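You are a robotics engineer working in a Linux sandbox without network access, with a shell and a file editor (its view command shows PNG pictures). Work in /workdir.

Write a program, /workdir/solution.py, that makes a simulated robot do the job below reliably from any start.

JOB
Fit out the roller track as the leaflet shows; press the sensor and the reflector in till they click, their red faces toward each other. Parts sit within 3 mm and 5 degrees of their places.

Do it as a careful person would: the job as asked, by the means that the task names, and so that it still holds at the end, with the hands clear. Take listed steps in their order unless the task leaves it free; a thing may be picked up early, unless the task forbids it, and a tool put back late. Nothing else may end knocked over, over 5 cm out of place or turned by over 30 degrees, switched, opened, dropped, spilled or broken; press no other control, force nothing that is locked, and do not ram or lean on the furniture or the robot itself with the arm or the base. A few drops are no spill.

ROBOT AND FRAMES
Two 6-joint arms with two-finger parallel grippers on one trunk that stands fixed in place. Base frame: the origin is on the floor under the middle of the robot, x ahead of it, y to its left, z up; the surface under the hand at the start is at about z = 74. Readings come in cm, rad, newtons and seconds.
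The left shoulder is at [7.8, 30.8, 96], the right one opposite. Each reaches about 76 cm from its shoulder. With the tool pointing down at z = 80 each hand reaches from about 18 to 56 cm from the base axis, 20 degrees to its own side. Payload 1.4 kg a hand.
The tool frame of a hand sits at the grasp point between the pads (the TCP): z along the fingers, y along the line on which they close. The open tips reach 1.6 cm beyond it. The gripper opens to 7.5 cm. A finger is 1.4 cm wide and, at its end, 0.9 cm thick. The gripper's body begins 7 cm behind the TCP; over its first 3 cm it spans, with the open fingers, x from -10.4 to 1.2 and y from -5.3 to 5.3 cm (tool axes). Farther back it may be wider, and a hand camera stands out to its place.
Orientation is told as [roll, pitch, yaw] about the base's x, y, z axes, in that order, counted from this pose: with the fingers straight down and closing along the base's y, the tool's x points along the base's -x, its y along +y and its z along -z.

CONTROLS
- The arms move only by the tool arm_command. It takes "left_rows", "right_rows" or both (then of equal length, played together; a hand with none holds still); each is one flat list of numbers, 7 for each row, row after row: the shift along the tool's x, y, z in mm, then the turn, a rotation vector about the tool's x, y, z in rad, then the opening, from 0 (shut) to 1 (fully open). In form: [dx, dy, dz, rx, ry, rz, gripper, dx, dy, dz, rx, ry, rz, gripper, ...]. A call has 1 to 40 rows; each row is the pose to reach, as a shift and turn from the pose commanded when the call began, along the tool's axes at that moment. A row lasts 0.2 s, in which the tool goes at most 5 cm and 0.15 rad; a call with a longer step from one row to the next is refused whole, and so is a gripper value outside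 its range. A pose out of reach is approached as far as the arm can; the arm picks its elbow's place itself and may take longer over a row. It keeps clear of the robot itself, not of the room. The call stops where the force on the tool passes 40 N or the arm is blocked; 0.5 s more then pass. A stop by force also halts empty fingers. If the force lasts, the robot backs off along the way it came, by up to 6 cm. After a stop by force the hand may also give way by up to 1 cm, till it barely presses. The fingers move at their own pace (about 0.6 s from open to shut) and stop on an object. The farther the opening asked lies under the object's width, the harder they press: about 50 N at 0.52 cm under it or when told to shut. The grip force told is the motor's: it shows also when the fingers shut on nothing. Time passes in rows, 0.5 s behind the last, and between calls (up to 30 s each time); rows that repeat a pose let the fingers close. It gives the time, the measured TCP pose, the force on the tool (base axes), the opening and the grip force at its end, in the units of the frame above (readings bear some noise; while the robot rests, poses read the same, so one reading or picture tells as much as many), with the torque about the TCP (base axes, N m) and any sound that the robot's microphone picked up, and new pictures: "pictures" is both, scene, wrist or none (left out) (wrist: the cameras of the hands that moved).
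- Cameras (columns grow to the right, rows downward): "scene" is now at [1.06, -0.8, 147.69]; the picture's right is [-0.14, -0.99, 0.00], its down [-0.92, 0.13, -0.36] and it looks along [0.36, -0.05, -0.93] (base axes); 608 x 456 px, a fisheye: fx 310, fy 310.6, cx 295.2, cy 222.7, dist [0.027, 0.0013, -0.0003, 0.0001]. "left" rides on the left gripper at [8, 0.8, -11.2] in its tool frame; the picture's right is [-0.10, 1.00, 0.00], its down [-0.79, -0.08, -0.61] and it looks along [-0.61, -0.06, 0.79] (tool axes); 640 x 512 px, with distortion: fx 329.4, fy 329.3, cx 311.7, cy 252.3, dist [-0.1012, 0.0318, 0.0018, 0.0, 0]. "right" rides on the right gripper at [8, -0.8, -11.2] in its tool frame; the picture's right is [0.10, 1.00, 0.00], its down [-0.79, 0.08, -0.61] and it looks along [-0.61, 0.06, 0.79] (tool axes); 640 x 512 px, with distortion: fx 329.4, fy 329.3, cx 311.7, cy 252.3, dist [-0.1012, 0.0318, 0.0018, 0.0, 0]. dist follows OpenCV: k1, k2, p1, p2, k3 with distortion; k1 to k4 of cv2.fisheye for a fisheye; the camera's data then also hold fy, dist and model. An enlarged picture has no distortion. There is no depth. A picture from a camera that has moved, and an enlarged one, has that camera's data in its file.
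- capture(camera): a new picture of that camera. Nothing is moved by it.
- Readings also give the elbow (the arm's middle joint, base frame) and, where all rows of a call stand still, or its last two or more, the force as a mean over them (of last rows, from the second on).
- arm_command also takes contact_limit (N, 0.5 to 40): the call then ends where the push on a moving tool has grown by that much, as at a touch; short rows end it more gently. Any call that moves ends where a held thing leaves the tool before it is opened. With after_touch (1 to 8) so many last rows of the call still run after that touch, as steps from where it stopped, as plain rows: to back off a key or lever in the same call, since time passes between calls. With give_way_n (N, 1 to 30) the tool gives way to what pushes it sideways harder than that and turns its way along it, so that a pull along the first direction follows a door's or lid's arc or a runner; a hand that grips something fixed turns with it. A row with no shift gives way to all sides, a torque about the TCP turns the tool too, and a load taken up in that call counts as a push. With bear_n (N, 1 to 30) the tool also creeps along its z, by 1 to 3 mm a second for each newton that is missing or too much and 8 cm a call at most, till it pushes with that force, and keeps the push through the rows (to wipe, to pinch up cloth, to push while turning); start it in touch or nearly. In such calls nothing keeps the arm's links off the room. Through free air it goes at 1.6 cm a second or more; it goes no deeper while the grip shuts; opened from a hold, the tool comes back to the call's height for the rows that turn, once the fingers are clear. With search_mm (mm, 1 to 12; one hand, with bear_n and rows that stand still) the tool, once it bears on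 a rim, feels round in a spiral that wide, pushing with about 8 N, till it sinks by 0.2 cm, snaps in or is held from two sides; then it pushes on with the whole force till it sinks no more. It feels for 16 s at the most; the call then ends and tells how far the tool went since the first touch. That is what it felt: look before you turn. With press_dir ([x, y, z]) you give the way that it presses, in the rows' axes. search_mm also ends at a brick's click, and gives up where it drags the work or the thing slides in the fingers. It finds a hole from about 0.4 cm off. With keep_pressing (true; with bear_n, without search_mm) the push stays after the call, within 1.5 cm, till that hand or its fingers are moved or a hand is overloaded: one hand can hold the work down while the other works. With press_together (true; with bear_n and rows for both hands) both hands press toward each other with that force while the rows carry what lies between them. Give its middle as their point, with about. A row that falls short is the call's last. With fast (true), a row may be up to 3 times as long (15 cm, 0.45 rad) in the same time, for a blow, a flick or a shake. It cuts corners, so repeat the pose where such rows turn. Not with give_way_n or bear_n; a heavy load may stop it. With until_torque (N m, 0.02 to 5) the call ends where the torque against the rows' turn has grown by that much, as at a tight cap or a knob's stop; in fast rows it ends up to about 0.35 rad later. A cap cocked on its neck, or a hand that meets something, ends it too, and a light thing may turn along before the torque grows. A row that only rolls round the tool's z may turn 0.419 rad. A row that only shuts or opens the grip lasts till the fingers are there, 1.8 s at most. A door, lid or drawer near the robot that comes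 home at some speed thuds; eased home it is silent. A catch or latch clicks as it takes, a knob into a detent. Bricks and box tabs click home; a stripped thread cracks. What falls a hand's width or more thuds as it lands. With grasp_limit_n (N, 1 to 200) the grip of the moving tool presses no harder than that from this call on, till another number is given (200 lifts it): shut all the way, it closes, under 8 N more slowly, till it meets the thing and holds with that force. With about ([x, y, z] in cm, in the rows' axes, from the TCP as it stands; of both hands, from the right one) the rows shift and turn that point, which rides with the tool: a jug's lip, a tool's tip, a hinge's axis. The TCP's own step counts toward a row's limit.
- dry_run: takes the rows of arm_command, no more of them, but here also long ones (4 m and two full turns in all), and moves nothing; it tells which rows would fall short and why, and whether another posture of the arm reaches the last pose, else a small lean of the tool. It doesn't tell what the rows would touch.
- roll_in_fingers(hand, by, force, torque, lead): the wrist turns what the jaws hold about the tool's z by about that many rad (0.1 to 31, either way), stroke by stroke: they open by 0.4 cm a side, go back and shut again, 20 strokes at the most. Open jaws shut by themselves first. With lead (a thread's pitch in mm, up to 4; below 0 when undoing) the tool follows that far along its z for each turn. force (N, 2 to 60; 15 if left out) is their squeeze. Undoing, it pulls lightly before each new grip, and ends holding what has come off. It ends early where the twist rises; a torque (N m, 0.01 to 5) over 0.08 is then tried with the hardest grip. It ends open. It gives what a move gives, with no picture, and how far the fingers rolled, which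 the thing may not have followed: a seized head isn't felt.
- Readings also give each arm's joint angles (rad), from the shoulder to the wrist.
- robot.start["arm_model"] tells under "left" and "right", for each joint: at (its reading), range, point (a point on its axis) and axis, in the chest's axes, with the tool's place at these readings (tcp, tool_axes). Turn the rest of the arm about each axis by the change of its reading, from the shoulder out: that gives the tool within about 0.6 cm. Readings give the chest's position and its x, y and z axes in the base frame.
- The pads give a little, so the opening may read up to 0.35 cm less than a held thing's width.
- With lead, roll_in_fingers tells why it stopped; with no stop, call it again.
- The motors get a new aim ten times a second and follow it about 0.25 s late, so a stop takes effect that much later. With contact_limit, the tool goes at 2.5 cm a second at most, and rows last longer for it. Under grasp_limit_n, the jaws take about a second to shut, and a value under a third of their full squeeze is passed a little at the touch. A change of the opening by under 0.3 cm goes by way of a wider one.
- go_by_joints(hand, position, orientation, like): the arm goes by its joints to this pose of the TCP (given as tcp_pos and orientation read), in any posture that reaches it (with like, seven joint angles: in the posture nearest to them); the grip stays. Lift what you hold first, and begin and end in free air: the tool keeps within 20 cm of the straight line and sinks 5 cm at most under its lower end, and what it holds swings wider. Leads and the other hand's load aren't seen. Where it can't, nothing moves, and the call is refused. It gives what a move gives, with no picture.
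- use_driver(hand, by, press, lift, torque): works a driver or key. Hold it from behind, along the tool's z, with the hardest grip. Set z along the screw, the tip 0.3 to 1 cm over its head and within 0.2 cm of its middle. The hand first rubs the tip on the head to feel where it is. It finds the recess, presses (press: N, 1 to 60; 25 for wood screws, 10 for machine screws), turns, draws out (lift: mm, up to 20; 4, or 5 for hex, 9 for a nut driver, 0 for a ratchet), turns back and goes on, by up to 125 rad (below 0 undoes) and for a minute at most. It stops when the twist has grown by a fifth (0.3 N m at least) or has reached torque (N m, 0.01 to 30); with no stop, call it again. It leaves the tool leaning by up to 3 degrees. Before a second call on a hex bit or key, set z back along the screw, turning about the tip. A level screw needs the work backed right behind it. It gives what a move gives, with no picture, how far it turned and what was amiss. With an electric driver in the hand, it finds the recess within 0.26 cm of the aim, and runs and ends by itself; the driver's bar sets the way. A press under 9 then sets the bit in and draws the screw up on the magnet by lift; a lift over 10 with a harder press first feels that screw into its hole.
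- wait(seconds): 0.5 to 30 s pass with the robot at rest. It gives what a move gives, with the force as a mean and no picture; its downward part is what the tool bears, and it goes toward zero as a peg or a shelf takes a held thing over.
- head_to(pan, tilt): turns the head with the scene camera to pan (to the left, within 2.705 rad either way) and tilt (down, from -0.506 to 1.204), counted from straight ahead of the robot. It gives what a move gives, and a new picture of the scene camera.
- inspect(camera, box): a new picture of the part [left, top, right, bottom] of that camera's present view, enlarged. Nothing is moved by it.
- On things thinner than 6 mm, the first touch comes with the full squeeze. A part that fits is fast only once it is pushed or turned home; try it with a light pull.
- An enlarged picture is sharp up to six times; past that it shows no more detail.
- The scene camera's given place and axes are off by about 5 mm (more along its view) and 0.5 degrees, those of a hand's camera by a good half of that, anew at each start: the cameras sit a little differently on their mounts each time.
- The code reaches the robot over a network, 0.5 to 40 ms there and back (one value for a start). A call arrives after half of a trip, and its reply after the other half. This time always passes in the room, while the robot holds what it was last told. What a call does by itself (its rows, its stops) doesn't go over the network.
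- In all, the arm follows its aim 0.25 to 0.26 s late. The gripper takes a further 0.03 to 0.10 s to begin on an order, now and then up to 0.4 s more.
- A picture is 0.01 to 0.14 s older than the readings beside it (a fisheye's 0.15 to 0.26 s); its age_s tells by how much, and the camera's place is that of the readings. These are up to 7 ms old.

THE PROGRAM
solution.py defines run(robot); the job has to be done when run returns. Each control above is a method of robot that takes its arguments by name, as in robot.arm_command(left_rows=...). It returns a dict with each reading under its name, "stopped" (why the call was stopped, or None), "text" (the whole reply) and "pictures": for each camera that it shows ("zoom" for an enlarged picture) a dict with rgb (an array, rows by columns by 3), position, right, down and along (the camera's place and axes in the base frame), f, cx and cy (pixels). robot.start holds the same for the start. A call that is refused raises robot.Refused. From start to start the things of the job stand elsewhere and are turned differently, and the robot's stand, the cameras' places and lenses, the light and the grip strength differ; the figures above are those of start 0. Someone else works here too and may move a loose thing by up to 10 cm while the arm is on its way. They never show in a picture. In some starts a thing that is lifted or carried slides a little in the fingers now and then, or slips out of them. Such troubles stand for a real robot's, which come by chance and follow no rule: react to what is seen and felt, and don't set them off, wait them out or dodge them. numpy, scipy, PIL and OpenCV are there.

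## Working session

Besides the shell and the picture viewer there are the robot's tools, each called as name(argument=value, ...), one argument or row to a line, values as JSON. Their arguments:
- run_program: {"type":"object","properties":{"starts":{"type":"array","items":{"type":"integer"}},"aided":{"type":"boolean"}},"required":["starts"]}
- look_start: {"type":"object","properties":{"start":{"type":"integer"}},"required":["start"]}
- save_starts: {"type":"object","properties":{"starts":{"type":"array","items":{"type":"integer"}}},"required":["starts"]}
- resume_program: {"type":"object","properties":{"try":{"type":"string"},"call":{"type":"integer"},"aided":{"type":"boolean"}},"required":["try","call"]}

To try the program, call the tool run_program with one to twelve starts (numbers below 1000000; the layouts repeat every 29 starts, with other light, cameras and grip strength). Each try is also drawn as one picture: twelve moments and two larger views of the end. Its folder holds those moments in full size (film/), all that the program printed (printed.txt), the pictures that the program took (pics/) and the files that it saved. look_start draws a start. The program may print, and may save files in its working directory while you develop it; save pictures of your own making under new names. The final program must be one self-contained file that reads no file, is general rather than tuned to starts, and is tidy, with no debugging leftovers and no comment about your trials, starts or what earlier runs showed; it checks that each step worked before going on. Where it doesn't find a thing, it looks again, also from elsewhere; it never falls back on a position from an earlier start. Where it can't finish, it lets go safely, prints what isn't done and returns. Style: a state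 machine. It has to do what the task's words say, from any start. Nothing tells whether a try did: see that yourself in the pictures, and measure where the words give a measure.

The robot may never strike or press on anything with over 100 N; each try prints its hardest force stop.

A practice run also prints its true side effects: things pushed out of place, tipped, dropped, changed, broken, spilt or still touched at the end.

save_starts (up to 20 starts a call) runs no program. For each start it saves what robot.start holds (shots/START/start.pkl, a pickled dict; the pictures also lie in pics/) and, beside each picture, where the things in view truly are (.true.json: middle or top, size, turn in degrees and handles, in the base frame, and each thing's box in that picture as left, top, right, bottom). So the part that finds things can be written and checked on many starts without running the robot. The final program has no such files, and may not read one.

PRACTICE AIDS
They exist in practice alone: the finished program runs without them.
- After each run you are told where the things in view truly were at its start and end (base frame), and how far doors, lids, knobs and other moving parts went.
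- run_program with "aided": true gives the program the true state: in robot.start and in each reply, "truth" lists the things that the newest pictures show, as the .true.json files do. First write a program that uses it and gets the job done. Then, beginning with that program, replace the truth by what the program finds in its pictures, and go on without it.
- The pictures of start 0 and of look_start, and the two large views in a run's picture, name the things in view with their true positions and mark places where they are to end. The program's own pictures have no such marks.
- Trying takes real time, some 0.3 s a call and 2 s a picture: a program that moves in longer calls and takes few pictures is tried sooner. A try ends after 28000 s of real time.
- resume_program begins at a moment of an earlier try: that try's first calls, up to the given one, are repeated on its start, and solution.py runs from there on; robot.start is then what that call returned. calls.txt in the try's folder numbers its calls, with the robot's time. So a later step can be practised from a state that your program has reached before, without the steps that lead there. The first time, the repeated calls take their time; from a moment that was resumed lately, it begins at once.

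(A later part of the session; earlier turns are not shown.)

```bash
cd /workdir; cat src/50_bench.py src/60_plan.py
```

```text
# ------------------------------------------------------------------------ parts and the bench


class Kind:
    """A sort of part. Its frame has the world's axes when it sits in its place.

    entry: how far above its place it is just clear of the track. twins: turns that leave the part
    as it is. holds: ways to grip it, each (tool x, width, pad points with their costs, depths);
    a pad point lies `depth` beyond the TCP.
    """

    def __init__(self, name, shape, paint, places, entry, twins, holds):
        self.name, self.shape, self.paint, self.entry = name, shape, paint, entry
        self.places = [pose(at) for at in places]
        self.twins = pose(axes=turn(np.array(twins) * DEG))
        self.rolls, self.clicks = name.endswith("roller"), name in ("sensor", "reflector")
        self.body = shape.solids[0].corners
        self.middle = self.body.mean(0)
        self.radius = np.linalg.norm(shape.corners - self.middle, axis=1).max()
        self.cloud = shape.points[::max(1, len(shape.points) // 300)]
        self.rests = [np.eye(3)] if self.rolls else self.stable_attitudes()
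        self.grips, self.widths, grip_costs = (np.array(column) for column in zip(*self.list_grips(holds)))
        # A pick is a turn of the part's frame and a grip. A roller may be taken from any side.
        spins = np.array([0, -7, 7, -14, 14, -20, 20, -26, 26, -32, 32] if self.rolls else [0])
        self.turns = (self.twins[:, None] @ pose(axes=turn(np.outer(spins * DEG, X)))).reshape(-1, 4, 4)
        self.pick_costs = np.add.outer(np.tile((spins / 8) ** 2, len(twins)), grip_costs)
        self.picks = np.transpose(np.unravel_index(np.argsort(self.pick_costs, axis=None), self.pick_costs.shape))

    def stable_attitudes(self):
        """The ways it can lie on a level surface; the first is upright."""
        hull, rests = ConvexHull(self.shape.corners), [np.eye(3)]
        for plane in hull.equations[np.argsort(hull.equations[:, 3] + hull.equations[:, :3] @ self.middle)[::-1]]:
            down, height = plane[:3], -(plane[:3] @ self.middle + plane[3])
            known = max(-(rest @ twin[:3, :3] @ down)[2] for rest in rests for twin in self.twins) > 0.99
            if not known and height < 2.5 and (hull.equations @ np.r_[self.middle + height * down, 1]).max() < 1e-6:
                rests.append(Rotation.align_vectors([-Z], [down])[0].as_matrix())
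        return rests

    def list_grips(self, holds):
        for forward, width, pads, depths in holds:
            upright = np.c_[forward, np.cross(-Z, forward), -Z]
            for (rank, pad), depth, pitch in itertools.product(pads, depths, span(-60, 60, 7.5) * DEG):
                grip = pose(pad, upright @ turn(Y * pitch)) @ pose(-Z * depth)
                bite = (TIP - depth) * np.cos(pitch) + 0.65 * abs(np.sin(pitch))
                if bite > 0.05 and not self.shape.holds(place(grip, finger_points(width + 0.3) + 0.2 * Z)).any():
                    yield grip, width, rank + 7 * max(0.85 - bite, 0) ** 2 + 0.8 * (depth - depths[0]) + (pitch / 0.52) ** 2

    def settled(self, frame):
        """The twin of a pose that has the part's z uppermost."""
        if self.rolls:
            side = unit(np.cross(Z, frame[:3, 0]))
            return pose(frame[:3, 3], np.c_[frame[:3, 0], side, np.cross(frame[:3, 0], side)])
        return max(frame @ self.twins, key=lambda twin: round(twin[2, 2], 3))

    def offset(self, frame, goal):
        """How far the farthest corner of the part is from where it would be at the goal."""
        misses = place(self.settled(frame) @ self.twins, self.body) - place(goal, self.body)
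        return np.linalg.norm(misses, axis=-1).max(1).min()

    def level(self, frame):
        """The nearest attitude in which the part rests on a level surface."""
        ups = np.array([rest[2] for rest in self.rests]) @ self.twins[:, :3, :3] @ frame[:3, :3].T
        up = max(ups.reshape(-1, 3), key=lambda up: up[2])
        return Rotation.align_vectors([Z], [up])[0].as_matrix() @ frame[:3, :3]

    def lying(self, attitude, spots):
        """Poses with this attitude and the part's middle over spots on its support."""
        lift = -place(pose(axes=attitude), self.shape.corners)[:, 2].min()
        return pose(spots + Z * lift - attitude @ self.middle * (1, 1, 0), attitude)


TIP = 1.65
FINGER_STEPS = [((0.55, TIP), (-0.65, 0.7), 0.88), ((-1.2, 0.55), (-3.15, 0.85), 1.0),
                ((-2.95, -1.2), (-5.05, 0.85), 1.8), ((-4.7, -2.95), (-7.87, 0.85), 2.2), ((-7.0, -4.7), (-10.4, 0.85), 2.2)]


@functools.lru_cache(maxsize=None)
def finger_points(width):
    """Points on the edges of the space that the fingers take up, in the tool frame."""
    rows = []
    for (top, bottom), ends, thickness in FINGER_STEPS:
        sides, step = np.array([0, thickness]) + width / 2, 0.45 - 0.2 * min(bottom, 0)
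        rows += [lattice(span(*ends, step), sides, [bottom]), lattice(ends, span(*sides, step), [bottom]),
                 lattice(ends, sides, span(top, bottom, step))]
    points = np.unique(np.vstack(rows).round(3), axis=0)
    return np.vstack([points, points * (1, -1, 1)])


BODY_POINTS = np.vstack([lattice(span(-10.4, 1.2, 1.5), span(-5.3, 5.3, 1.5), [-7.0]),
                         lattice([-10.4, -6.5, -2.6, 1.2], span(-5.3, 5.3, 1.8), [-8.5, -10.0]),
                         lattice(span(6.2, 9.8, 1.2), span(-2.4, 2.4, 1.6), [-10.3, -12.0, -14.0]),
                         lattice(span(1.0, 5.0, 1.4), [-2.0, 0.0, 2.0], [-11.5])]
                        + [ring((-4.4, 0, z), 3.8, count=12) for z in span(-11, -23, 2)])

HALF_TURNS = [(0, 0, 0), (0, 0, 180), (0, 180, 0), (180, 0, 0)]
ROLLER_HOLDS = [(-X, 2.2, [(0.8 * abs(x), (x, 0, 0)) for x in span(-3.3, 3.3, 0.83)], (0.8, 0.95, 1.1, 1.25, 1.4, 1.55, 1.75))]
ROLLER_PLACES = [(0, y, 4.47) for y in NOTCHES]
BRAKE = Kind("brake roller", roller_shape("red"), "red", [ROLLER_PLACES[k] for k in (5, 2)], 1.35, HALF_TURNS[:2], ROLLER_HOLDS)
STEEL = Kind("steel roller", roller_shape("steel"), "steel", [ROLLER_PLACES[k] for k in (6, 4, 3, 1, 0)], 1.35, HALF_TURNS[:2], ROLLER_HOLDS)
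GUIDE = Kind("side guide", guide_shape(), "yellow", [(x, 1.3, RAIL_TOP + 0.9) for x in (5.2, -5.2)], 1.2, HALF_TURNS,
             [(-Y, 1.6, [(0, (0, -3.2, 0)), (0.2, (0, -4.2, 0)), (0.8, (0, -5.4, 0)), (2.5, (0, -7, 0))], (1.05, 1.2, 1.35, 1.6))])
STOP = Kind("end stop", stop_shape(), "orange", [(0, STOP_SLOT, 5.75)], 2.75, HALF_TURNS[:2],
            [(-X, 0.8, [(0.5 * abs(x), (x, 0, 1.6)) for x in (0, -1.5, 1.5, -3, 3)], (0.0, 0.7, 1.3))])
SENSOR = Kind("sensor", sensor_shape(), "blue", [(-SOCKET_X, SOCKET_Y, POST_TOP)], 1.05, HALF_TURNS[:1],
              [(way, 1.95, [(2.5 * abs(x) + 2 * (z - 2) ** 2, x * way + z * Z) for x in (0, -0.55, 0.55) for z in (2.0, 2.4, 2.8)], (0.6, 0.9, 1.2, 1.5))
               for way in (X, -X, Y, -Y)])
REFLECTOR = Kind("reflector", reflector_shape(), "white", [(SOCKET_X, SOCKET_Y, POST_TOP)], 1.0, HALF_TURNS[:1],
                 [(way, width, [(2 * abs(x) + 2 * (z - 2.5) ** 2, x * way + z * Z) for x in shifts for z in (2.5, 3.2)], (0.3, 0.7, 1.15, 1.5, 1.8))
                  for way, width, shifts in ((X, 2.96, [0]), (-X, 2.96, [0]), (Y, 1.05, [0, -0.9, 0.9]), (-Y, 1.05, [0, -0.9, 0.9]))])
KINDS = [BRAKE, STEEL, GUIDE, STOP, SENSOR, REFLECTOR]


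class Part:
    """A part on the bench. `seat` is its place in the track, once it sits there."""

    def __init__(self, kind, frame, merit):
        self.kind, self.pose, self.merit, self.seat = kind, kind.settled(frame), merit, None
        self.face_known = kind is not REFLECTOR

    @property
    def middle(self):
        return place(self.pose, self.kind.middle[None])[0]

    @property
    def thing(self):
        return self.pose, self.kind.shape.solids

    @property
    def in_track(self):
        x, y, _ = place(self.pose, self.kind.cloud).T
        return bool(((np.abs(x) < 5.3) & (np.abs(y) < 15.3)).any())

    def overlaps(self, other):
        cores = [place(inverse(b.pose) @ a.pose, (a.kind.cloud + a.kind.middle) / 2) for a, b in ((self, other), (other, self))]
        return other.kind.shape.holds(cores[0]).mean() + self.kind.shape.holds(cores[1]).mean() > 0.05

    def tell_face(self, view):
        """The reflector's front and back have one outline; see which of them is red."""
        both = self.pose @ pose(axes=turn([0 * Z, np.pi * Z]))
        scores = [paint_match(view, self.kind.shape, frame) for frame in both]
        if not self.face_known and abs(scores[0] - scores[1]) > 0.14:
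            self.pose, self.face_known = both[np.argmax(scores)], True


class Relief:
    """The height of everything on the bench, on a grid."""

    CELL, ORIGIN, SIZE = 0.1, np.array([-36.0, -76.0]), (860, 1570)

    def __init__(self, things, under=None):
        self.heights = np.zeros(self.SIZE, np.float32) if under is None else under.heights.copy()
        self.grown = {0: self.heights}
        for frame, solids in things:
            for solid in solids:
                cells = (place(frame, solid.corners)[:, :2] - self.ORIGIN) / self.CELL
                (a, b), (c, d) = np.clip([np.floor(cells.min(0)), np.ceil(cells.max(0)) + 1], 0, self.SIZE).astype(int)
                points = lattice(np.arange(a, c), np.arange(b, d), [0])[:, :2] * self.CELL + self.ORIGIN
                normals = solid.normals @ frame[:3, :3].T
                rise = np.where(np.abs(normals[:, 2]) < 1e-6, 1e-6, normals[:, 2])
                levels = (normals @ frame[:3, 3] - solid.offsets + 0.01 - points @ normals[:, :2].T) / rise
                top, bottom = levels[:, rise > 0].min(1), levels[:, rise < 0].max(1)
                window = self.heights[a:c, b:d]
                np.maximum(window, np.where(top > bottom, top, 0).reshape(window.shape), out=window)

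    def widened(self, margin):
        """The greatest height within about `margin` around each cell."""
        if margin not in self.grown:
            cells = round(margin / self.CELL)
            square = round(0.4 * cells)
            heights = cv2.dilate(self.heights, np.ones((2 * square + 1,) * 2, np.uint8))
            self.grown[margin] = cv2.dilate(heights, cv2.getStructuringElement(cv2.MORPH_CROSS, (3, 3)), iterations=cells - square)
        return self.grown[margin]

    def under(self, points, margin=0.0):
        return sample(self.widened(margin), ((points[..., :2] - self.ORIGIN) / self.CELL)[..., ::-1], cv2.INTER_NEAREST)

    def clearance(self, frames, points, margin):
        """For each frame, the least height of its points over the relief."""
        if not frames.size:
            return np.zeros(0)
        rows = (pose(np.r_[-self.ORIGIN, 0]) @ frames.reshape(-1, 4, 4) / self.CELL).astype(np.float32)
        x, y, z = (rows[:, k].copy() @ np.c_[points, np.ones(len(points))].T.astype(np.float32) for k in range(3))
        return (z * self.CELL - cv2.remap(self.widened(margin), y, x, cv2.INTER_NEAREST)).min(1).reshape(frames.shape[:-2])


class Bench:
    """What is known to stand on the bench."""

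    def __init__(self, leaflet):
        self.parts = []
        self.leaflet = leaflet
        self.fixed = Relief([(np.eye(4), FIXTURES.solids + PALLET + NEXT_BENCH), (leaflet, LEAFLET_BULK)])

    def loose(self, kind=None):
        return [part for part in self.parts if part.seat is None and kind in (None, part.kind)]

    def open_places(self, kind):
        return [goal for goal in kind.places if not any(goal is part.seat for part in self.parts)]

    def missing(self, kind):
        return len(kind.places) - sum(part.kind is kind for part in self.parts)

    def things(self, *but):
        return [part.thing for part in self.parts if part not in but]

    def blockers(self, *but):
        return self.things(*but) + [(np.eye(4), TRACK_BULK), (self.leaflet, LEAFLET.solids)]

    def relief(self, *but):
        return Relief(self.things(*but), self.fixed)

    def explain(self, view):
        shapes = [(np.eye(4), FIXTURES), (np.eye(4), BENCH_TOP), (self.leaflet, LEAFLET)]
        return view.explain(shapes, [place(self.leaflet, LEAFLET.corners), PALLET[0].corners])

    def supports(self, view, fallen):
        """The spots in view on which a part may lie. One that has fallen may also lie on the rollers."""
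        spots = lattice(span(BENCH_X[0] + 0.5, BENCH_X[1], 0.3), span(BENCH_Y[0] + 0.5, BENCH_Y[1], 0.3), [0])
        spots = spots[view.shows(spots + Z, slack=np.inf)]
        heights = self.fixed.under(spots, 0.4)
        spots[:, 2] = np.where((heights > 0.9) & (np.abs(spots[:, 1]) > 20) & (spots[:, 1] < 50), 0.6, heights)
        if not fallen:
            return spots[heights < 1.9]
        on_top = spots[(np.abs(spots[:, 0]) < 6) & (np.abs(spots[:, 1]) < 16)] * (1, 1, 0) + Z * (RAIL_TOP - 0.3)
        return np.vstack([spots[heights < 1.9], on_top])

    def find(self, view, kind, fallen=False):
        """All that looks like a part of this kind in the view, the likeliest first."""
        circle = 2 * np.pi / (1 + (len(kind.twins) > 1 and not (fallen and kind is STOP)))
        yaws = turn(np.outer(span(0, circle, min(0.26, 0.55 / kind.radius))[:-1], Z))
        painted = np.maximum(view.paint(kind.paint), view.paint("glass") * kind.clicks)
        spots, found = self.supports(view, fallen), []
        for rest in kind.rests if fallen else kind.rests[:1]:
            heights = place(kind.lying(rest, np.zeros(3)), kind.body)[:, 2]
            likely = spots[sample(painted, view.project(spots + Z * heights.max())[0]) > 0.65]
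            for start in search(view, kind.shape, likely + Z * heights.mean(), yaws @ rest, 8 + 5 * len(kind.places), kind.middle):
                result = fit(view, kind.shape, start, resting_spread(kind, start, 0.4, 5, fallen), (5, 4, 3, 2, 2))
                found.append(Part(kind, result.pose, result.merit))
        found = distinct(found, 0.07)[:3 + len(kind.places)]
        for part in found:
            result = fit_either(view, kind.shape, self.beliefs(part, view.eye), 800)
            part.pose, part.merit = kind.settled(result.pose), result.merit
            part.tell_face(view)
            self.rest(part, view.eye)
        return distinct(found, 0.1)

    def beliefs(self, part, eye):
        """How a part may lie: level on what is under it, if that is flat, or else askew."""
        kind, sight = part.kind, eye - part.middle
        attitude = kind.level(part.pose)
        level = pose(part.middle - attitude @ kind.middle, attitude)
        points = place(level, np.vstack([kind.shape.corners, kind.shape.points]))
        soles = points[points[:, 2] < points[:, 2].min() + 0.05]
        beliefs = [(part.pose, resting_spread(kind, part.pose, 0.4, 4, askew=True))]
        for height in np.unique(self.fixed.under(soles).round(1))[::-1]:
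            rise = height - soles[0, 2]
            if abs(rise) < 0.75 and np.mean(self.fixed.under(soles + sight / sight[2] * rise) > height - 0.1) > 0.45:
                return [(pose(sight / sight[2] * rise) @ level, spread([0.4, 0.4, 0.06], [0.5, 0.5, 4]))] + beliefs
< truncated lines 259-287 >
...ome merit, the likeliest first, without those that overlap a likelier one."""
    kept = []
    for part in sorted(parts, key=lambda part: -part.merit * min(part.kind.radius, 5) ** 0.3):
        if part.merit > least and not any(part.overlaps(other) for other in kept):
            kept.append(part)
    return kept


def resting_spread(kind, frame, shift, degrees, askew=False):
    """The doubt about a part that rests on something, given the doubt about its place and heading."""
    slope, height = (8, 0.5) if askew else (4, 0.3) if kind.rolls else (1.5, 0.15)
    if kind.rolls:
        return spread([shift, shift, height], [1, slope, degrees], kind.settled(frame)[:3, :3])
    return spread([shift, shift, height], [slope, slope, degrees])


# ---------------------------------------------------------------------------------- planning

# How far each finger stands off a part, the margins asked beside and under it, and the cost.
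ROOMS = ((0.12, 0.1, 0.0, 9.0), (0.25, 0.2, 0.17, 3.0), (0.5, 0.2, 0.17, 1.5), (0.8, 0.2, 0.17, 0.3), (1.3, 0.2, 0.17, 0.0))
DETOUR = 4.0


def posture_costs(arm, tools, relief):
    """What it costs to have the hand's body at each pose; infinite where it cannot be."""
    costs = np.full(len(tools), np.inf)
    live = (tools[:, 2, 2] < -0.4) & (np.linalg.norm(tools[:, :2, 3] - arm.shoulder[:2], axis=1) < 75)
    live[live] = relief.clearance(tools[live], BODY_POINTS, 0.5) > 0.3
    if live.any():
        room = np.minimum(arm.solve(tools[live])[1], arm.solve(raised(tools[live], 3.0))[1])
        crowding = sum(ramp(relief.clearance(tools[live], BODY_POINTS, margin), margin + 0.5, 0) for margin in (1.0, 2.0))
        costs[live] = np.where(room > 0.02, 5 * ramp(room, 0.4, 0.03) ** 2 + 1.5 * crowding, np.inf)
    return costs


def grip_costs(arm, tools, widths, relief, weight):
    """What it costs to have the fingers round a part at each pose, and how far they may stand off."""
    costs, gaps = np.full(len(tools), np.inf), np.zeros(len(tools))
    for width in np.unique(widths):
        free = widths == width
        for room, beside, under, cost in ROOMS:
            free[free] = relief.clearance(tools[free], finger_points(width + 2 * room), beside) > under
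            costs[free], gaps[free] = weight * cost, room
        free, fins = (widths == width) & (gaps > 0), finger_points(width + 1.0)
        costs[free] += 1.5 * (relief.clearance(tools[free], fins[fins[:, 2] < 0], 0.5) < 0.4)
        costs[free] += 1.0 * (relief.clearance(tools[free], fins, 0.5) < 0.2)
    costs[gaps > 0] += posture_costs(arm, tools[gaps > 0], relief)
    return costs, gaps


class Move:
    """One arm takes a part from `source` to `target`; these are poses of the part.

    `grip` is the tool's pose in the part's frame, `seat` the place in the track, if it goes to one.
    """

    def __init__(self, arm, part, cost, pick, gap, target, release_gap, goal):
        self.arm, self.part, self.cost, kind = arm, part, cost, part.kind
        self.turn, self.grip, self.width = kind.turns[pick[0]], kind.grips[pick[1]], kind.widths[pick[1]]
        self.source, self.gap, self.target, self.release_gap = part.pose @ self.turn, gap, target, release_gap
        self.seat = goal if any(goal is seat for seat in kind.places) else None

    @property
    def way(self):
        """The side from which the hand comes."""
        return self.source[:3, 2] if self.part.kind.rolls else Z

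    def over_source(self, height):
        return pose(self.way * height) @ self.source @ self.grip


def cheapest(moves):
    return min((move for move in moves if move), key=lambda move: move.cost, default=None)


class Planner:
    """Decides which part goes where next, by which arm and in which grip."""

    def __init__(self, bench, arms):
        self.bench, self.arms, self.failed = bench, arms, []

    def move(self, arm, part, start, goals, relief, bound=np.inf):
        """The arm's easiest move of a part to one of the goals (pairs of cost and pose), if under the bound."""
        kind, best = part.kind, None
        ends = (np.array([frame for _, frame in goals])[:, None] @ kind.twins).reshape(-1, 4, 4)
        extras = np.repeat([cost for cost, _ in goals], len(kind.twins))
        weight = 1.0 if kind.clicks and not any(goals[0][1] is seat for seat in kind.places) else 0.4
        for batch in np.split(kind.picks, [n for n in (200, 600, 1600, 4000, 9000) if n < len(kind.picks)]):
            turns, grips = batch.T
            if kind.pick_costs[turns[0], grips[0]] + extras.min() >= bound:
                break
            tools = start @ kind.turns[turns] @ kind.grips[grips]
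            costs, gaps = grip_costs(arm, tools, kind.widths[grips], relief, 1.0)
            costs += kind.pick_costs[turns, grips]
            for tool in self.failed:
                costs += 4 * (np.linalg.norm(gap(tool, tools) * (1, 1, 1, 6, 6, 6), axis=1) < 1.5)
            order = np.argsort(costs)[:np.sum(costs + extras.min() < bound)]
            order = order[np.sort(np.unique(grips[order], return_index=True)[1])][:max(16, 600 // len(ends))]
            if len(order):
                tools = (ends[:, None] @ kind.grips[grips[order]]).reshape(-1, 4, 4)
                put_costs, put_gaps = grip_costs(arm, tools, np.tile(kind.widths[grips[order]], len(ends)), relief, weight)
                totals = put_costs + np.add.outer(extras, costs[order]).ravel()
                if totals.min() < bound:
                    end, pick = divmod(totals.argmin(), len(order))
                    bound, pick = totals.min(), order[pick]
                    best = Move(arm, part, bound, batch[pick], gaps[pick], ends[end], put_gaps[totals.argmin()], goals[end // len(kind.twins)][1])
        return best

    def direct(self, parts, places, *ignored):
        """The easiest move of one of the parts to one of the places, the first place preferred."""
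        goals, reliefs = list(enumerate(places)), [self.bench.relief(part, *ignored) for part in parts]
        for bound in (8.0, np.inf):
            best = None
            for (part, relief), arm in itertools.product(zip(parts, reliefs), self.arms):
                best = self.move(arm, part, part.pose, goals, relief, best.cost if best else bound) or best
            if best:
                return best
        return None

    def relay(self, parts, places):
        """A seated roller is moved on, to leave its place to one that cannot be brought so far."""
        seated = [other for other in self.bench.parts if other.kind is parts[0].kind and other.seat is not None]
        for move in sorted(filter(None, (self.direct([other], places) for other in seated)), key=lambda move: move.cost):
            if onward := self.direct(parts, [move.part.seat], move.part):
                move.cost += onward.cost + DETOUR / 2
                return move
        return None

    def grippers(self, part, *ignored):
        """The arms that can grip a part."""
        relief = self.bench.relief(part, *ignored)
        return [arm for arm in self.arms if self.move(arm, part, part.pose, [(0, raised(part.pose, 0.0))], relief)]

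    def free_spots(self, part, arm, relief):
        """Costs and poses for putting the part down on open, level bench beside the track."""
        kind, ranked = part.kind, []
        spots = lattice(span(BENCH_X[0] + 7, 26, 1.0), span(BENCH_Y[0] + 7, 50, 1.0), [0])
        spots = spots[(np.abs(spots[:, 0]) > 10) | (np.abs(spots[:, 1]) > 19.5)]
        spots[:, 2] = self.bench.fixed.under(spots)
        spots = spots[spots[:, 2] < 0.7]
        lying = max(kind.rests, key=lambda rest: rest[2] @ part.pose[2, :3])
        for rest, yaw in itertools.product([lying] + [kind.rests[0]] * (lying is not kind.rests[0]), span(0, 330, 30) * DEG):
            if yaw < np.pi or len(kind.twins) == 1:
                frames = kind.lying(turn(Z * yaw) @ rest, spots)
                points = place(frames, kind.cloud[::4])
                level = (np.abs(relief.under(points) - spots[:, 2:]).max(1) < 0.05) & (points[..., 0].min(1) > BENCH_X[0] + 2)
                crowding = np.array([relief.under(points, margin).max(1) - spots[:, 2] for margin in (0.6, 1.5, 3.0)])
                cost = (2 * ramp(crowding[1:], 0, 2.5).sum(0) + spots[:, 2] + np.linalg.norm(spots - part.middle, axis=1) / 30
                        + ((np.linalg.norm(spots[:, :2] - arm.shoulder[:2], axis=1) - 40) / 16) ** 2 + kind.rolls * abs(np.sin(yaw)))
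                cost[~level | (crowding[0] > 0.05)] = np.inf
                for rank in range(4):
                    if np.isfinite(cost.min()):
                        best = cost.argmin()
                        ranked.append((cost[best] + rank, cost[best], frames[best]))
                        cost[np.linalg.norm(spots - spots[best], axis=1) < 8] = np.inf
        return [entry[1:] for entry in sorted(ranked, key=lambda entry: entry[0])[:24]]

    def aside(self, part):
        """A move to a spot on the bench from which the part can be taken on to its place."""
        kind, relief, moves = part.kind, self.bench.relief(part), []
        later = Relief([(seat, other.shape.solids) for other in KINDS[2:KINDS.index(kind)] for seat in other.places], relief)
        places = [(0, seat) for seat in self.bench.open_places(kind) or kind.places]
        for arm in self.grippers(part):
            goals = []
            for cost, frame in self.free_spots(part, arm, relief):
                onward = cheapest(self.move(other, part, frame, places, later, 9.0) for other in self.arms)
                goals.append((cost + DETOUR + (onward.cost if onward else 15), frame))
            moves.append(goals and self.move(arm, part, part.pose, goals, relief))
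        return cheapest(moves)

    def unblock(self, part):
        """A move that takes away what keeps the fingers from a part."""
        others = [other for other in self.bench.parts if other is not part and not (other.kind.clicks and other.seat is not None)]
        for other in sorted(others, key=lambda other: np.linalg.norm(other.middle - part.middle) - other.kind.radius)[:3]:
            if self.grippers(part, other) and (move := self.aside(other)):
                return move
        return None

    def next_move(self, kind):
        """The next move toward seating the parts of this kind. The track is cleared first."""
        places = self.bench.open_places(kind)
        inside = sorted((part for part in self.bench.loose() if part.in_track), key=lambda part: part.kind is kind)
        parts = inside or self.bench.loose(kind)
        if len(inside) > 1 or parts[0].kind is not kind:
            move = next(filter(None, map(self.aside, inside)), None)
        else:
            move = self.direct(parts, places)
            if not move or move.cost > 9:
                move = cheapest([move, kind.rolls and self.relay(parts, places)] + [self.aside(part) for part in ([move.part] if move else parts)])
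        return move or next(filter(None, map(self.unblock, parts)), None)

    def viewpoint(self, point, facing=np.zeros(3)):
        """An arm and a pose from which its camera sees a point, from above and, if given, along a line."""
        relief, options = self.bench.relief(), []
        for arm in self.arms:
            heading = turn(Z * np.arctan2(*(point - arm.shoulder)[1::-1]))
            axes = [heading @ turn(-Y * lean) @ turn(Z * yaw) @ TOOL_DOWN for lean in span(-10, 40, 10) * DEG for yaw in span(-105, 105, 15) * DEG]
            tools = np.vstack([pose(point, axes) @ pose((ahead, 0, -12)) for ahead in (-2, 3, 8)])
            sights = unit((tools @ arm.mount)[:, :3, 3] - point)
            costs = posture_costs(arm, tools, relief) - 12 * sights[:, 2] - 12 * np.abs(sights @ facing)
            costs[relief.clearance(tools, finger_points(FULL_OPENING), 2.0) < 2.5] = np.inf
            options.append((costs.min(), arm, tools[costs.argmin()]))
        cost, arm, tool = min(options, key=lambda option: option[0])
        return (arm, tool) if np.isfinite(cost) else (None, None)


def escape(arm, joints, points, relief):
    """Postures that lead from this one up into free air, and their clearances.

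    After the first bit, the way bends aside from what is tall and from the edge of the arm's reach.
    """
    steps = np.vstack([[1.5 * Z]] + [ring(rise * Z, radius, count=8) for rise in (1.5, 0) for radius in (0.8, 1.8)])
    postures, clearances = [joints], [relief.clearance(arm.tool_at(joints), points, 2.0)]
    while clearances[-1] < 11 and len(postures) < 16:
        tools = pose(steps) @ arm.tool_at(postures[-1])
        tried, room = arm.solve(tools)
        touch, near, wide = (np.minimum(relief.clearance(tools, points, margin), 11) for margin in (0.3, 1.0, 2.0))
        merit = touch + near + wide - np.linalg.norm(steps[:, :2], axis=1) * (1.5 + 3 * (touch[0] < 2))
        merit[(room < 0.02) | (touch < min(touch[0], 0.3))] = -np.inf
        if np.isinf(merit.max()):
            break
        postures.append(tried[merit.argmax()])
        clearances.append(wide[merit.argmax()])
    return postures, np.array(clearances)


def crossings(arm, start, end):
    """Ways from one posture to another: direct, drawn in toward the shoulder, and with the arm folded."""
    direct = np.linspace(start, end, 7)
    yield list(direct)
    for pull, picks in itertools.product((3, 6, 10, 14, 19), ([0, 1, 2, 3, 4, 5, 6], [0, 0, 2, 3, 4, 6, 6])):
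        tools = arm.tool_at(direct[picks])
        inward = unit((arm.shoulder - tools[:, :3, 3]) * (1, 1, 0)) * np.array([0, 0.9, 1, 1, 1, 0.9, 0])[:, None]
        postures, room = arm.solve(pose(pull * inward) @ tools)
        if room[1:-1].min() > 0.02:
            yield list(postures)
    for folded in (0.5, 1):
        middle = direct[3].copy()
        middle[1:5] += folded * (arm.PARKED - middle)[1:5]
        yield [start, middle, end]


def plan_route(arm, goal, relief, load):
    """Legs (lists of postures) from here to the goal: up, across and down. None if there is no way.

    A load is kept low and over the bench.
    """
    points = np.vstack([finger_points(round(max(arm.opening, arm.reading("width")), 1))[::2], BODY_POINTS, load])
    routes, escapes = [], [escape(arm, joints, points, relief) for joints in (arm.aim, goal)]
    for height in (2.5, 4.5, 7.0, 10.5):
        up, down = (postures[:1 + np.argmax(np.minimum(clearances, height))] for postures, clearances in escapes)
        for across in crossings(arm, up[-1], down[-1]):
            tools = arm.tool_at(subdivided(across, 42 // (len(across) - 1)))
            if relief.clearance(tools, points, 2.0).min() > 1.8:
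                cost = tools[:, 2, 3].mean() + len(load[:1]) * 10 * ramp(tools[:, 0, 3], BENCH_X[0] + 8, BENCH_X[0]).max()
                routes.append((cost, [leg for leg in (up, across, down[::-1]) if len(leg) > 1]))
                break
    return min(routes, key=lambda route: route[0])[1] if routes else None
```

```bash
cd /workdir; cat src/40_arm.py; cat dev/lg.sh; cat dev/ed.py; cat dev/show.py; cp -r src /tmp/src_ctx5
```

```text
# -------------------------------------------------------------------------------------- arms

FULL_OPENING = 7.5
JOINTS = [0, 1, 3, 4, 5, 6]


class Dropped(Exception):
    """The part has left the fingers."""


def subdivided(postures, count):
    return np.vstack([np.linspace(a, b, count, endpoint=False) for a, b in zip(postures, postures[1:])] + [postures[-1]])


class Chain:
    """Forward and inverse kinematics of one arm in the base frame, for many postures at once."""

    def __init__(self, start, side):
        model = start["arm_model"][side]
        chest = pose(start["chest position"], Rotation.from_matrix(np.transpose(start["chest axes"])).as_matrix())
        self.zero, self.limits = np.array(model["at"])[JOINTS], np.array(model["range"])[JOINTS].T
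        self.points = place(chest, np.array(model["point"])[JOINTS])
        self.axes = unit(np.array(model["axis"])[JOINTS] @ chest[:3, :3].T)
        self.tool = chest @ pose(model["tcp"], Rotation.from_matrix(np.transpose(model["tool_axes"])).as_matrix())

    def links(self, joints):
        """How each link lies, compared with the posture in which the model is given."""
        spins = turn(((joints - self.zero)[..., None] * self.axes).reshape(-1, 3)).reshape(joints.shape + (3, 3))
        steps = pose(self.points - (spins @ self.points[..., None])[..., 0], spins)
        return list(itertools.accumulate(np.moveaxis(steps, -3, 0), np.matmul))

    def forward(self, joints):
        return self.links(joints)[-1] @ self.tool

    def jacobian(self, joints):
        links = np.array(self.links(joints))
        axes = (links[:, :3, :3] @ self.axes[..., None])[..., 0]
        levers = (links[-1] @ self.tool)[:3, 3] - place(links, self.points[:, None])[:, 0]
        return np.c_[np.cross(axes, levers), axes].T

    def backward(self, goals):
        """Joint angles for the goals, and for each whether it is reached."""
        joints, _ = self.estimate(goals)
        return self.estimate(goals @ inverse(self.forward(joints)) @ goals)

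    def estimate(self, goals):
        """The closed solution: the arm lies in an upright plane, whose points are complex numbers here."""
        hub, normal, pitch_axis, roll_axis = self.points[0], self.axes[1], self.axes[4], self.axes[5]
        outward = np.cross(normal, Z)
        wrist = self.points[5] + roll_axis * (roll_axis @ (self.points[4] - self.points[5]))
        motion = goals @ inverse(self.tool)
        reach = place(motion, wrist[None])[..., 0, :] - hub
        swing = angle_about(Z, wrist - hub, reach)
        back = turn(-np.multiply.outer(swing, Z))
        hand, plane = back @ motion[..., :3, :3], outward + 1j * Z
        tilt = angle_about(normal, np.cross(normal, roll_axis), np.cross(normal, hand @ roll_axis))
        shoulder, elbow, joint = (self.points[1:4] - hub) @ plane
        line = (back @ reach[..., None])[..., 0] @ plane - np.exp(-1j * tilt) * ((wrist - hub) @ plane - joint) - shoulder
        upper, fore = elbow - shoulder, joint - elbow
        cosine = (np.abs(line) ** 2 - abs(upper) ** 2 - abs(fore) ** 2) / (2 * abs(upper * fore))
        bend = np.arccos(np.clip(cosine, -1, 1)) - np.angle(upper / fore)
        lift = np.angle((upper + fore * np.exp(-1j * bend)) / line)
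        hand = turn(-np.multiply.outer(tilt, normal)) @ hand
        lean = angle_about(pitch_axis, roll_axis, hand @ roll_axis)
        roll = angle_about(roll_axis, pitch_axis, turn(-np.multiply.outer(lean, pitch_axis)) @ hand @ pitch_axis)
        joints = self.zero + np.stack([swing * np.sign(self.axes[0, 2]), lift, bend, tilt - lift - bend, lean, roll], -1)
        return (joints + np.pi) % (2 * np.pi) - np.pi, np.abs(cosine) < 1


class Arm:
    """One arm with its gripper and camera, working in the world frame.

    The joints' readings are off by some degrees. These offsets, and the base's place, are
    learnt from pictures of the track. `aim` is the posture commanded, `held` the pose of the
    gripped part in the tool frame.
    """

    ERROR_SPREAD = np.r_[np.array([1.0, 1.2, 1.5, 3.5, 2.0, 2.5]) * DEG, 0.7, 0.7, 0.3, np.full(3, 0.3 * DEG)]
    PLAY = spread(0.12, 0.3)
    PARKED = np.array([-1.6, 0.05, 1.7, 1.35, np.pi / 2, 0.0])

    def __init__(self, robot, side):
        self.robot, self.side, self.chain = robot, side, Chain(robot.start, side)
        self.take_readings(robot.start)
        self.aim, self.opening, self.heard = self.joints, FULL_OPENING, ""
        self.held = None
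        self.mount = inverse(self.chain.forward(self.joints)) @ camera_pose(robot.start["pictures"][side])
        self.mount_spread = levered(spread(0.3, 0.25), -self.mount[:3, 3])
        self.base, self.trim, self.tint, self.sightings = np.eye(4), np.eye(4), (1, 1, 1), []
        self.errors, self.error_spread = np.zeros(12), np.diag(self.ERROR_SPREAD**2)

    def reading(self, name):
        return self.reply[f"{self.side}_{name}"]

    def take_readings(self, reply):
        """The joints' readings are rounded coarsely, so the angles are taken from the tool's pose."""
        self.reply = reply
        tool = pose(self.reading("tcp_pos"), Rotation.from_euler("xyz", self.reading("orientation")).as_matrix() @ TOOL_DOWN)
        self.joints = self.chain.backward(tool)[0]

    @property
    def tool(self):
        return self.tool_at(self.joints)

    @property
    def shoulder(self):
        return place(self.base, self.chain.points)[0]

    def tool_at(self, joints):
        return self.trim @ nudged(self.base, self.errors[6:]) @ self.chain.forward(joints + self.errors[:6])

    def sensitivity(self, joints):
        """How the tool's pose changes with the twelve errors."""
        tool, jacobian = self.chain.forward(joints + self.errors[:6]), self.chain.jacobian(joints + self.errors[:6])
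        carried = np.eye(6)
        carried[:3, 3:] = np.cross(np.eye(3), self.base[:3, :3] @ tool[:3, 3]).T
        return np.c_[np.kron(np.eye(2), self.base[:3, :3]) @ jacobian, carried]

    def doubt(self):
        """Covariance of the tool's present pose."""
        change = self.sensitivity(self.joints)
        return change @ self.error_spread @ change.T + self.PLAY

    def learn(self, tool, covariance):
        """Take in where the tool was seen to be at the present readings."""
        self.trim = np.eye(4)
        self.sightings.append((self.joints, tool, np.linalg.inv(covariance + self.PLAY)))
        for _ in range(3):
            firmness, pull = np.diag(self.ERROR_SPREAD**-2), -self.errors / self.ERROR_SPREAD**2
            for joints, seen, weight in self.sightings:
                change, miss = self.sensitivity(joints), gap(seen, self.tool_at(joints))
                weight = weight / (1 + miss @ weight @ miss / 30)**0.5
                firmness, pull = firmness + change.T @ weight @ change, pull + change.T @ weight @ miss
            self.error_spread = np.linalg.inv(firmness)
            self.errors = self.errors + self.error_spread @ pull

    def anchor(self, tool):
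        """Make the present readings stand for this pose."""
        self.trim = tool @ inverse(self.tool) @ self.trim

    def solve(self, tools):
        """Readings that put the tool at these poses, and how far (rad) they keep from any limit."""
        joints, reached = self.chain.backward(inverse(self.trim @ nudged(self.base, self.errors[6:])) @ tools)
        joints = joints - self.errors[:6]
        room = np.minimum(joints - self.chain.limits[0], self.chain.limits[1] - joints)
        room[..., 2] = 0.7 * (room[..., 2] - 0.36)
        return joints, np.where(reached, room.min(-1), -1.0)

    def play(self, path):
        """Run through a list of postures, one a row. Tells whether the arm got through."""
        for first in range(0, len(path), 40):
            piece = np.asarray(path[first:first + 40])
            steps = inverse(self.chain.forward(self.aim)) @ self.chain.forward(piece)
            rows = np.c_[10 * steps[:, :3, 3], turn_vector(steps[:, :3, :3]), np.full(len(piece), self.opening / FULL_OPENING)]
            self.take_readings(self.robot.arm_command(**{f"{self.side}_rows": rows.ravel().tolist()}))
            LOG.call(self, piece, {})  # DEV
            self.heard += " ".join(re.findall("heard:.*", self.reply["text"]))
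            halted = bool(self.reply["stopped"]) or "out of reach" in self.reply["text"]
            self.aim = self.joints if halted else piece[-1]
            if self.held is not None and self.reading("width") < 0.25:
                raise Dropped
            if halted:
                return False
        return True

    def path(self, postures, pace=1.0):
        """Rows through the postures, by the joints, easing in and out."""
        fine = subdivided(postures, 24)
        tools = self.chain.forward(fine)
        steps = gap(tools[1:], tools[:-1])
        effort = np.maximum(np.linalg.norm(steps[:, :3], axis=1) / 4.2, np.linalg.norm(steps[:, 3:], axis=1) / 0.125)
        effort = np.r_[0, np.cumsum(np.maximum(effort, np.abs(np.diff(fine, axis=0)).max(1) / 0.15) + 1e-9)] / pace
        count = int(effort[-1]) + 3
        speeds = np.minimum(1, (np.minimum(np.arange(count), np.arange(count)[::-1]) + 1) / 3)
        marks = np.cumsum(speeds) / speeds.sum() * effort[-1]
        return np.stack([np.interp(marks, effort, column) for column in fine.T], -1)

    def aims(self, steps):
        """Postures that lie by these small steps (world axes) from the one commanded."""
        return self.solve(nudged(self.tool_at(self.aim), steps))[0]

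    def shift(self, step, pace=0.6):
        """Move the command along a straight line, by at most `pace` a row."""
        count = int(max(np.linalg.norm(step[:3]), 12 * np.linalg.norm(step[3:])) / pace) + 1
        return self.play(self.aims(np.outer(np.arange(1, count + 1) / count, step)))

    def glide(self, tool, pace=0.6):
        return self.shift(gap(tool, self.tool), pace)

    def rise(self, height, pace=0.4):
        return self.shift(np.r_[height * Z, 0, 0, 0], pace)

    def lag(self):
        """The step from where the tool is to where it is told to be."""
        return gap(self.tool_at(self.aim), self.tool)

    def lower(self, tool, stride=0.25, way=Z):
        """Go down to a pose by short steps, each of which also mends the sideways error.

        The joints stick and slip, so this is more exact than corrections at rest.
        Tells whether the tool got there or is held up.
        """
        for _ in range(30):
            miss = gap(tool, self.tool)
            ahead = -miss[:3] @ way
            if ahead < 0.12:
                return True
            step = 0.6 * miss
            step[:3] += way * (0.6 * ahead - min(ahead, stride))
            if self.lag()[:3] @ way < -0.75 or not self.shift(step, stride / 5):
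                break
        return False

    def wiggle(self, radius, push, turns=4):
        """Circle round in a widening spiral and back to the middle, with the command `push` lower."""
        share = np.arange(1, 7 * turns + 5) / (7 * turns)
        angles, radii = 2 * np.pi * turns * share, radius * np.interp(share, [0, 1, share[-1]], [0.2, 1, 0])
        sink = -push * np.minimum(1, 4 * share)
        return self.play(self.aims(np.c_[radii * np.cos(angles), radii * np.sin(angles), sink, np.zeros((len(share), 3))]))

    def set_opening(self, width):
        self.opening = float(np.clip(width, 0, FULL_OPENING))
        self.play([self.aim] * 4)

    def look(self):
        picture = self.robot.capture(camera=self.side)["pictures"][self.side]
        return View(picture, self.tool @ self.mount, self.tint)

    def hand(self):
        """The gripper, as something that blocks the sight."""
        return self.tool, finger_solids(self.reading("width")) + [PALM]

    def find_mount(self, view):
        """Refine the camera's place on the gripper from the outline of the open fingers."""
        fingers = Shape(finger_solids(self.reading("width"), 3), step=0.15)
        view.camera = self.mount
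        view.nearness = view.void.copy()
        view.nearness[int(view.centre[1] + 0.2 * view.f):] = 9
        found = fit_widely(view, fingers, np.eye(4), self.mount_spread)
        if found.edges > 0.3:
            self.mount = inverse(found.pose) @ self.mount
            self.mount_spread = found.covariance + spread(0.03, 0.05)
        LOG.fit("mount", view, fingers, found)  # DEV
        view.camera = self.tool @ self.mount


#!/bin/bash
# lg.sh RUNDIRPREFIX : short summary of logs
for d in /workdir/runs/$1*; do echo "### $(basename $d) $(grep '^==' $d/log.txt | tail -1)"; awk '
/MOVE/{m=$0; sub(/^ +MOVE /,"",m); shown=0; k=0; split(m,a," cost "); split(a[2],b," "); if (b[1]>8 || m~/ASIDE/) {print m; shown=1}}
/SETBACK|PRECAUTION|GIVE UP|left the tool|stopped|thud|Error|Traceback|File "/{ if(!shown){print m; shown=1} s=$0; sub(/<lib.*/,"",s); print "     L" NR ":" substr(s,1,170)}
' $d/log.txt; done
def sub(fn,a,b,n=1):
    fn={'geo':'10_geometry','shapes':'20_shapes','vision':'30_vision','arm':'40_arm','head':'45_head','bench':'50_bench','plan':'60_plan','job':'70_job'}.get(fn,fn); fn='/workdir/src/%s.py'%fn
    s=open(fn).read(); assert s.count(a)>=1,(fn,a); assert n!=1 or s.count(a)==1,(fn,a,s.count(a)); open(fn,'w').write(s.replace(a,b))
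# show.py RUN n n n ... [-c] crop to the fitted shape; [-r] raw without dots -> pics/show.png
from tk import *
def rec(run,n): return pickle.load(open(glob.glob(f'/workdir/runs/{run}*')[0]+'/dbg/f%03d.pkl'%int(n),'rb'))
def view(d):
    v=View(dict(rgb=cv2.imdecode(d['jpg'],1),f=d['f'],cx=d['centre'][0],cy=d['centre'][1]),d['camera'],d['tint']); v.nearness=cv2.imdecode(d['near'],-1).astype(np.float32)/1000; v.void=9.*(v.nearness>8).astype(np.float32); return v
if __name__=='__main__':
    a=[x for x in sys.argv[1:] if x[0]!='-']; ims=[]; S=next((int(x[2:]) for x in sys.argv if x.startswith('-s')),480)
    for n in a[1:]:
        run=a[0]
        if ':' in n: run,n=n.split(':')
        d=rec(run,n); im=cv2.imdecode(d['jpg'],1); uv=d['uv']; lo=np.zeros(2,int)
        if '-c' in sys.argv and len(uv):
            lo=np.maximum(uv.min(0)-35,0).astype(int); hi=(uv.max(0)+35).astype(int); im=im[lo[1]:hi[1],lo[0]:hi[0]]
        k=S/max(im.shape[:2]); im=cv2.resize(im,None,fx=k,fy=k,interpolation=cv2.INTER_AREA if k<1 else cv2.INTER_CUBIC)
        if '-r' not in sys.argv:
            for u,w in (uv-lo+.5)*k-.5: cv2.circle(im,(int(u*16),int(w*16)),9,(255,0,255),-1,cv2.LINE_AA,4)
        cv2.putText(im,'%s %s'%(n,d['name']),(3,12),0,.45,(255,255,0)); ims.append(im)
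    save('show.png',tile(ims,min(len(ims),max(1,1500//S))))
```

```bash
cd /workdir; sed -n 255,290p src/50_bench.py; dev/lg.sh 021_start1 | cut -c1-200; dev/lg.sh 021_start8 | cut -c1-200
```

```text
        for height in np.unique(self.fixed.under(soles).round(1))[::-1]:
            rise = height - soles[0, 2]
            if abs(rise) < 0.75 and np.mean(self.fixed.under(soles + sight / sight[2] * rise) > height - 0.1) > 0.45:
                return [(pose(sight / sight[2] * rise) @ level, spread([0.4, 0.4, 0.06], [0.5, 0.5, 4]))] + beliefs
        return beliefs

    def rest(self, part, eye):
        """If the part seems a little in or over its support, move it along the line of sight."""
        points = place(part.pose, np.vstack([part.kind.shape.corners, part.kind.shape.points]))
        depths = self.fixed.under(points) - points[:, 2]
        depth, sight = depths[depths < 0.35].max(initial=-1), eye - part.middle
        if depth > -0.25:
            part.pose = pose(sight / sight[2] * depth) @ part.pose


def fit_part(view, kind, beliefs, tries=2400):
    """Fit a part from close by. A guide's long edges fit anywhere along it, so its holes are sought."""
    found = fit_either(view, kind.shape, beliefs, tries)
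    if kind is GUIDE:
        slides = np.outer(span(-10.5, 10.5, 0.1), found.pose[:3, 1])
        top, darkness = 0.9 * np.sign(local(found.pose, view.eye)[2]), 0
        for y in (-10, 10):
            core, rim = (place(found.pose, ring((0, y, top), radius, count=8)) + slides[:, None] for radius in (0.15, 0.55))
            inside, outside = (sample(view.tones, view.project(points)[0])[..., 0] for points in (core, rim))
            darkness += np.maximum(1 - inside.mean(1) / (outside.min(1) + 1), 0) * view.shows(rim).all(1)
        if darkness.max() > darkness[len(slides) // 2] + 0.15:
            slid = fit_widely(view, kind.shape, pose(slides[darkness.argmax()]) @ found.pose, beliefs[0][1], tries)
            return slid if slid.merit > 0.9 * found.merit else found
    return found


def distinct(parts, least):
    """The parts with some merit, the likeliest first, without those that overlap a likelier one."""
    kept = []
    for part in sorted(parts, key=lambda part: -part.merit * min(part.kind.radius, 5) ** 0.3):
        if part.merit > least and not any(part.overlaps(other) for other in kept):
### 021_start1 == finish call 936 t 1920 real 2696
steel roller left from [0.6 -1.5 1.9] to [-4.2 29.1 1.7] ASIDE cost 13.8 tilt 22/22 spin 0 pad [-1.6 0.0] depth 1.55 gap 0.80/1.30
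     L87:  # PRECAUTION look at the reflector
reflector right from [-1.0 -14.8 3.7] to [-2.3 -20.6 1.0] ASIDE cost 5.9 tilt 7/7 spin 0 pad [0.0 -0.1] depth 0.89 gap 1.30/1.30
     L152:  # SETBACK the reflector is not where it was put
steel roller left from [10.3 33.4 1.7] to [0.0 -10.7 4.5] cost 2.3 tilt 14/15 spin 0 pad [0.0 0.0] depth 1.10 gap 1.30/0.50
     L309:  # SETBACK the grip on the steel roller missed
steel roller left from [25.1 36.4 1.1] to [0.0 9.3 4.5] cost 8.6 tilt 45/45 spin 0 pad [0.0 0.0] depth 1.40 gap 1.30/0.50
     L629:  # SETBACK the steel roller did not go in
side guide left from [1.1 -25.2 0.9] to [5.2 1.3 6.4] cost 4.1 tilt 37/37 spin 0 pad [0.0 -5.4] depth 1.60 gap 1.30/1.30
     L748:  # PRECAUTION ('new grip', 
sensor right from [6.2 -20.8 2.6] to [-7.4 -10.7 6.2] cost 0.7 tilt 7/7 spin 0 pad [0.1 0.0] depth 1.36 gap 1.30/1.30
     L937:  # SETBACK the sensor did not go in
reflector right from [-2.5 -21.8 0.6] to [-2.3 -22.6 1.0] ASIDE cost 15.3 tilt 44/45 spin 0 pad [-1.3 0.0] depth 3.62 gap 1.30/1.30
     L985:  # PRECAUTION ('new grip', 
reflector right from [-2.3 -21.7 0.7] to [-2.3 -22.7 0.6] ASIDE cost 25.2 tilt 40/37 spin 0 pad [-0.8 0.0] depth 2.76 gap 1.30/1.30
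reflector right from [-2.2 -24.6 0.6] to [-2.3 -24.6 1.0] ASIDE cost 14.3 tilt 44/45 spin 0 pad [-1.3 0.0] depth 3.62 gap 1.30/1.30
reflector right from [-2.1 -24.4 2.2] to [7.4 -10.7 6.2] cost 1.9 tilt 28/29 spin -2 pad [0.0 0.3] depth 1.38 gap 1.30/1.30
     L1144:  # SETBACK the reflector did not go in
     L1176:  # SETBACK the reflector did not go in
     L1207:  # SETBACK the reflector did not go in
     L1239:  # SETBACK the reflector did not go in
     L1271:  # SETBACK the reflector did not go in
     L1303:  # SETBACK the reflector did not go in
     L1335:  # SETBACK the reflector did not go in
     L1367:  # SETBACK the reflector did not go in
     L1377:  # SETBACK the reflector is hard to see in the hand
     L1399:  # SETBACK the reflector did not go in
     L1430:  # SETBACK the reflector did not go in
     L1462:  # SETBACK the reflector did not go in
     L1494:  # SETBACK the reflector did not go in
     L1527:  # GIVE UP the reflector did not go in
### 021_start10 == finish call 596 t 1163 real 1595
brake roller left from [10.5 4.3 1.1] to [0.0 -6.7 4.5] cost 16.6 tilt 30/29 spin 0 pad [0.0 0.0] depth 1.75 gap 0.12/1.30
steel roller left from [4.3 26.0 1.7] to [0.0 -2.7 4.5] cost 3.9 tilt 14/15 spin 0 pad [-0.0 0.0] depth 1.25 gap 1.30/0.50
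     L189:  # SETBACK the grip on the steel roller missed
steel roller left from [1.2 21.1 1.1] to [0.0 1.3 4.5] cost 5.4 tilt 16/15 spin 6 pad [-0.8 0.0] depth 1.40 gap 0.80/0.50
     L381:  # SETBACK the steel roller did not go in
steel roller left from [18.5 44.2 1.1] to [0.0 13.3 4.5] cost 8.1 tilt 14/0 spin -13 pad [-0.8 0.0] depth 1.40 gap 0.80/1.30
steel roller left from [22.5 31.5 1.1] to [0.0 9.3 4.5] cost 16.4 tilt 24/15 spin 19 pad [-0.8 0.0] depth 1.75 gap 0.50/0.50
sensor right from [-12.3 -32.9 2.6] to [-7.4 -10.7 6.2] cost 1.2 tilt 0/0 spin 0 pad [0.0 0.0] depth 1.65 gap 1.30/1.30
     L772:  # SETBACK the grip on the sensor missed
reflector right from [2.7 -20.7 2.9] to [7.4 -10.7 6.2] cost 0.7 tilt 15/15 spin 0 pad [0.2 0.0] depth 0.91 gap 1.30/1.30
     L889:  # SETBACK the reflector did not go in
### 021_start8 == finish call 512 t 1032 real 1472
brake roller left from [-1.6 -0.6 1.9] to [0.0 5.3 4.5] cost 10.8 tilt 30/29 spin -6 pad [-1.6 0.0] depth 1.55 gap 0.50/1.30
steel roller left from [2.7 20.5 1.1] to [0.0 9.3 4.5] cost 7.6 tilt 22/22 spin 0 pad [0.8 0.0] depth 1.25 gap 0.25/0.50
     L424:  # PRECAUTION ('new grip', 
end stop right from [10.1 -38.6 4.9] to [0.0 -14.3 5.8] cost 0.5 tilt 15/15 spin 0 pad [0.1 0.0] depth 0.21 gap 1.30/1.30
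     L673:  # SETBACK the end stop did not go in
sensor right from [-6.0 -30.6 2.3] to [-7.4 -10.7 6.2] cost 0.1 tilt 0/0 spin 0 pad [0.0 0.0] depth 0.96 gap 1.30/0.80
     L773:  # SETBACK the sensor did not go in
     L811:  # PRECAUTION look at the reflector
     L817:  # PRECAUTION look at the reflector
     L823:  # PRECAUTION look at the reflector
     L829:  # PRECAUTION look at the reflector
     L835:  # PRECAUTION look at the reflector
     L836:  # GIVE UP the reflector's red face does not show
```

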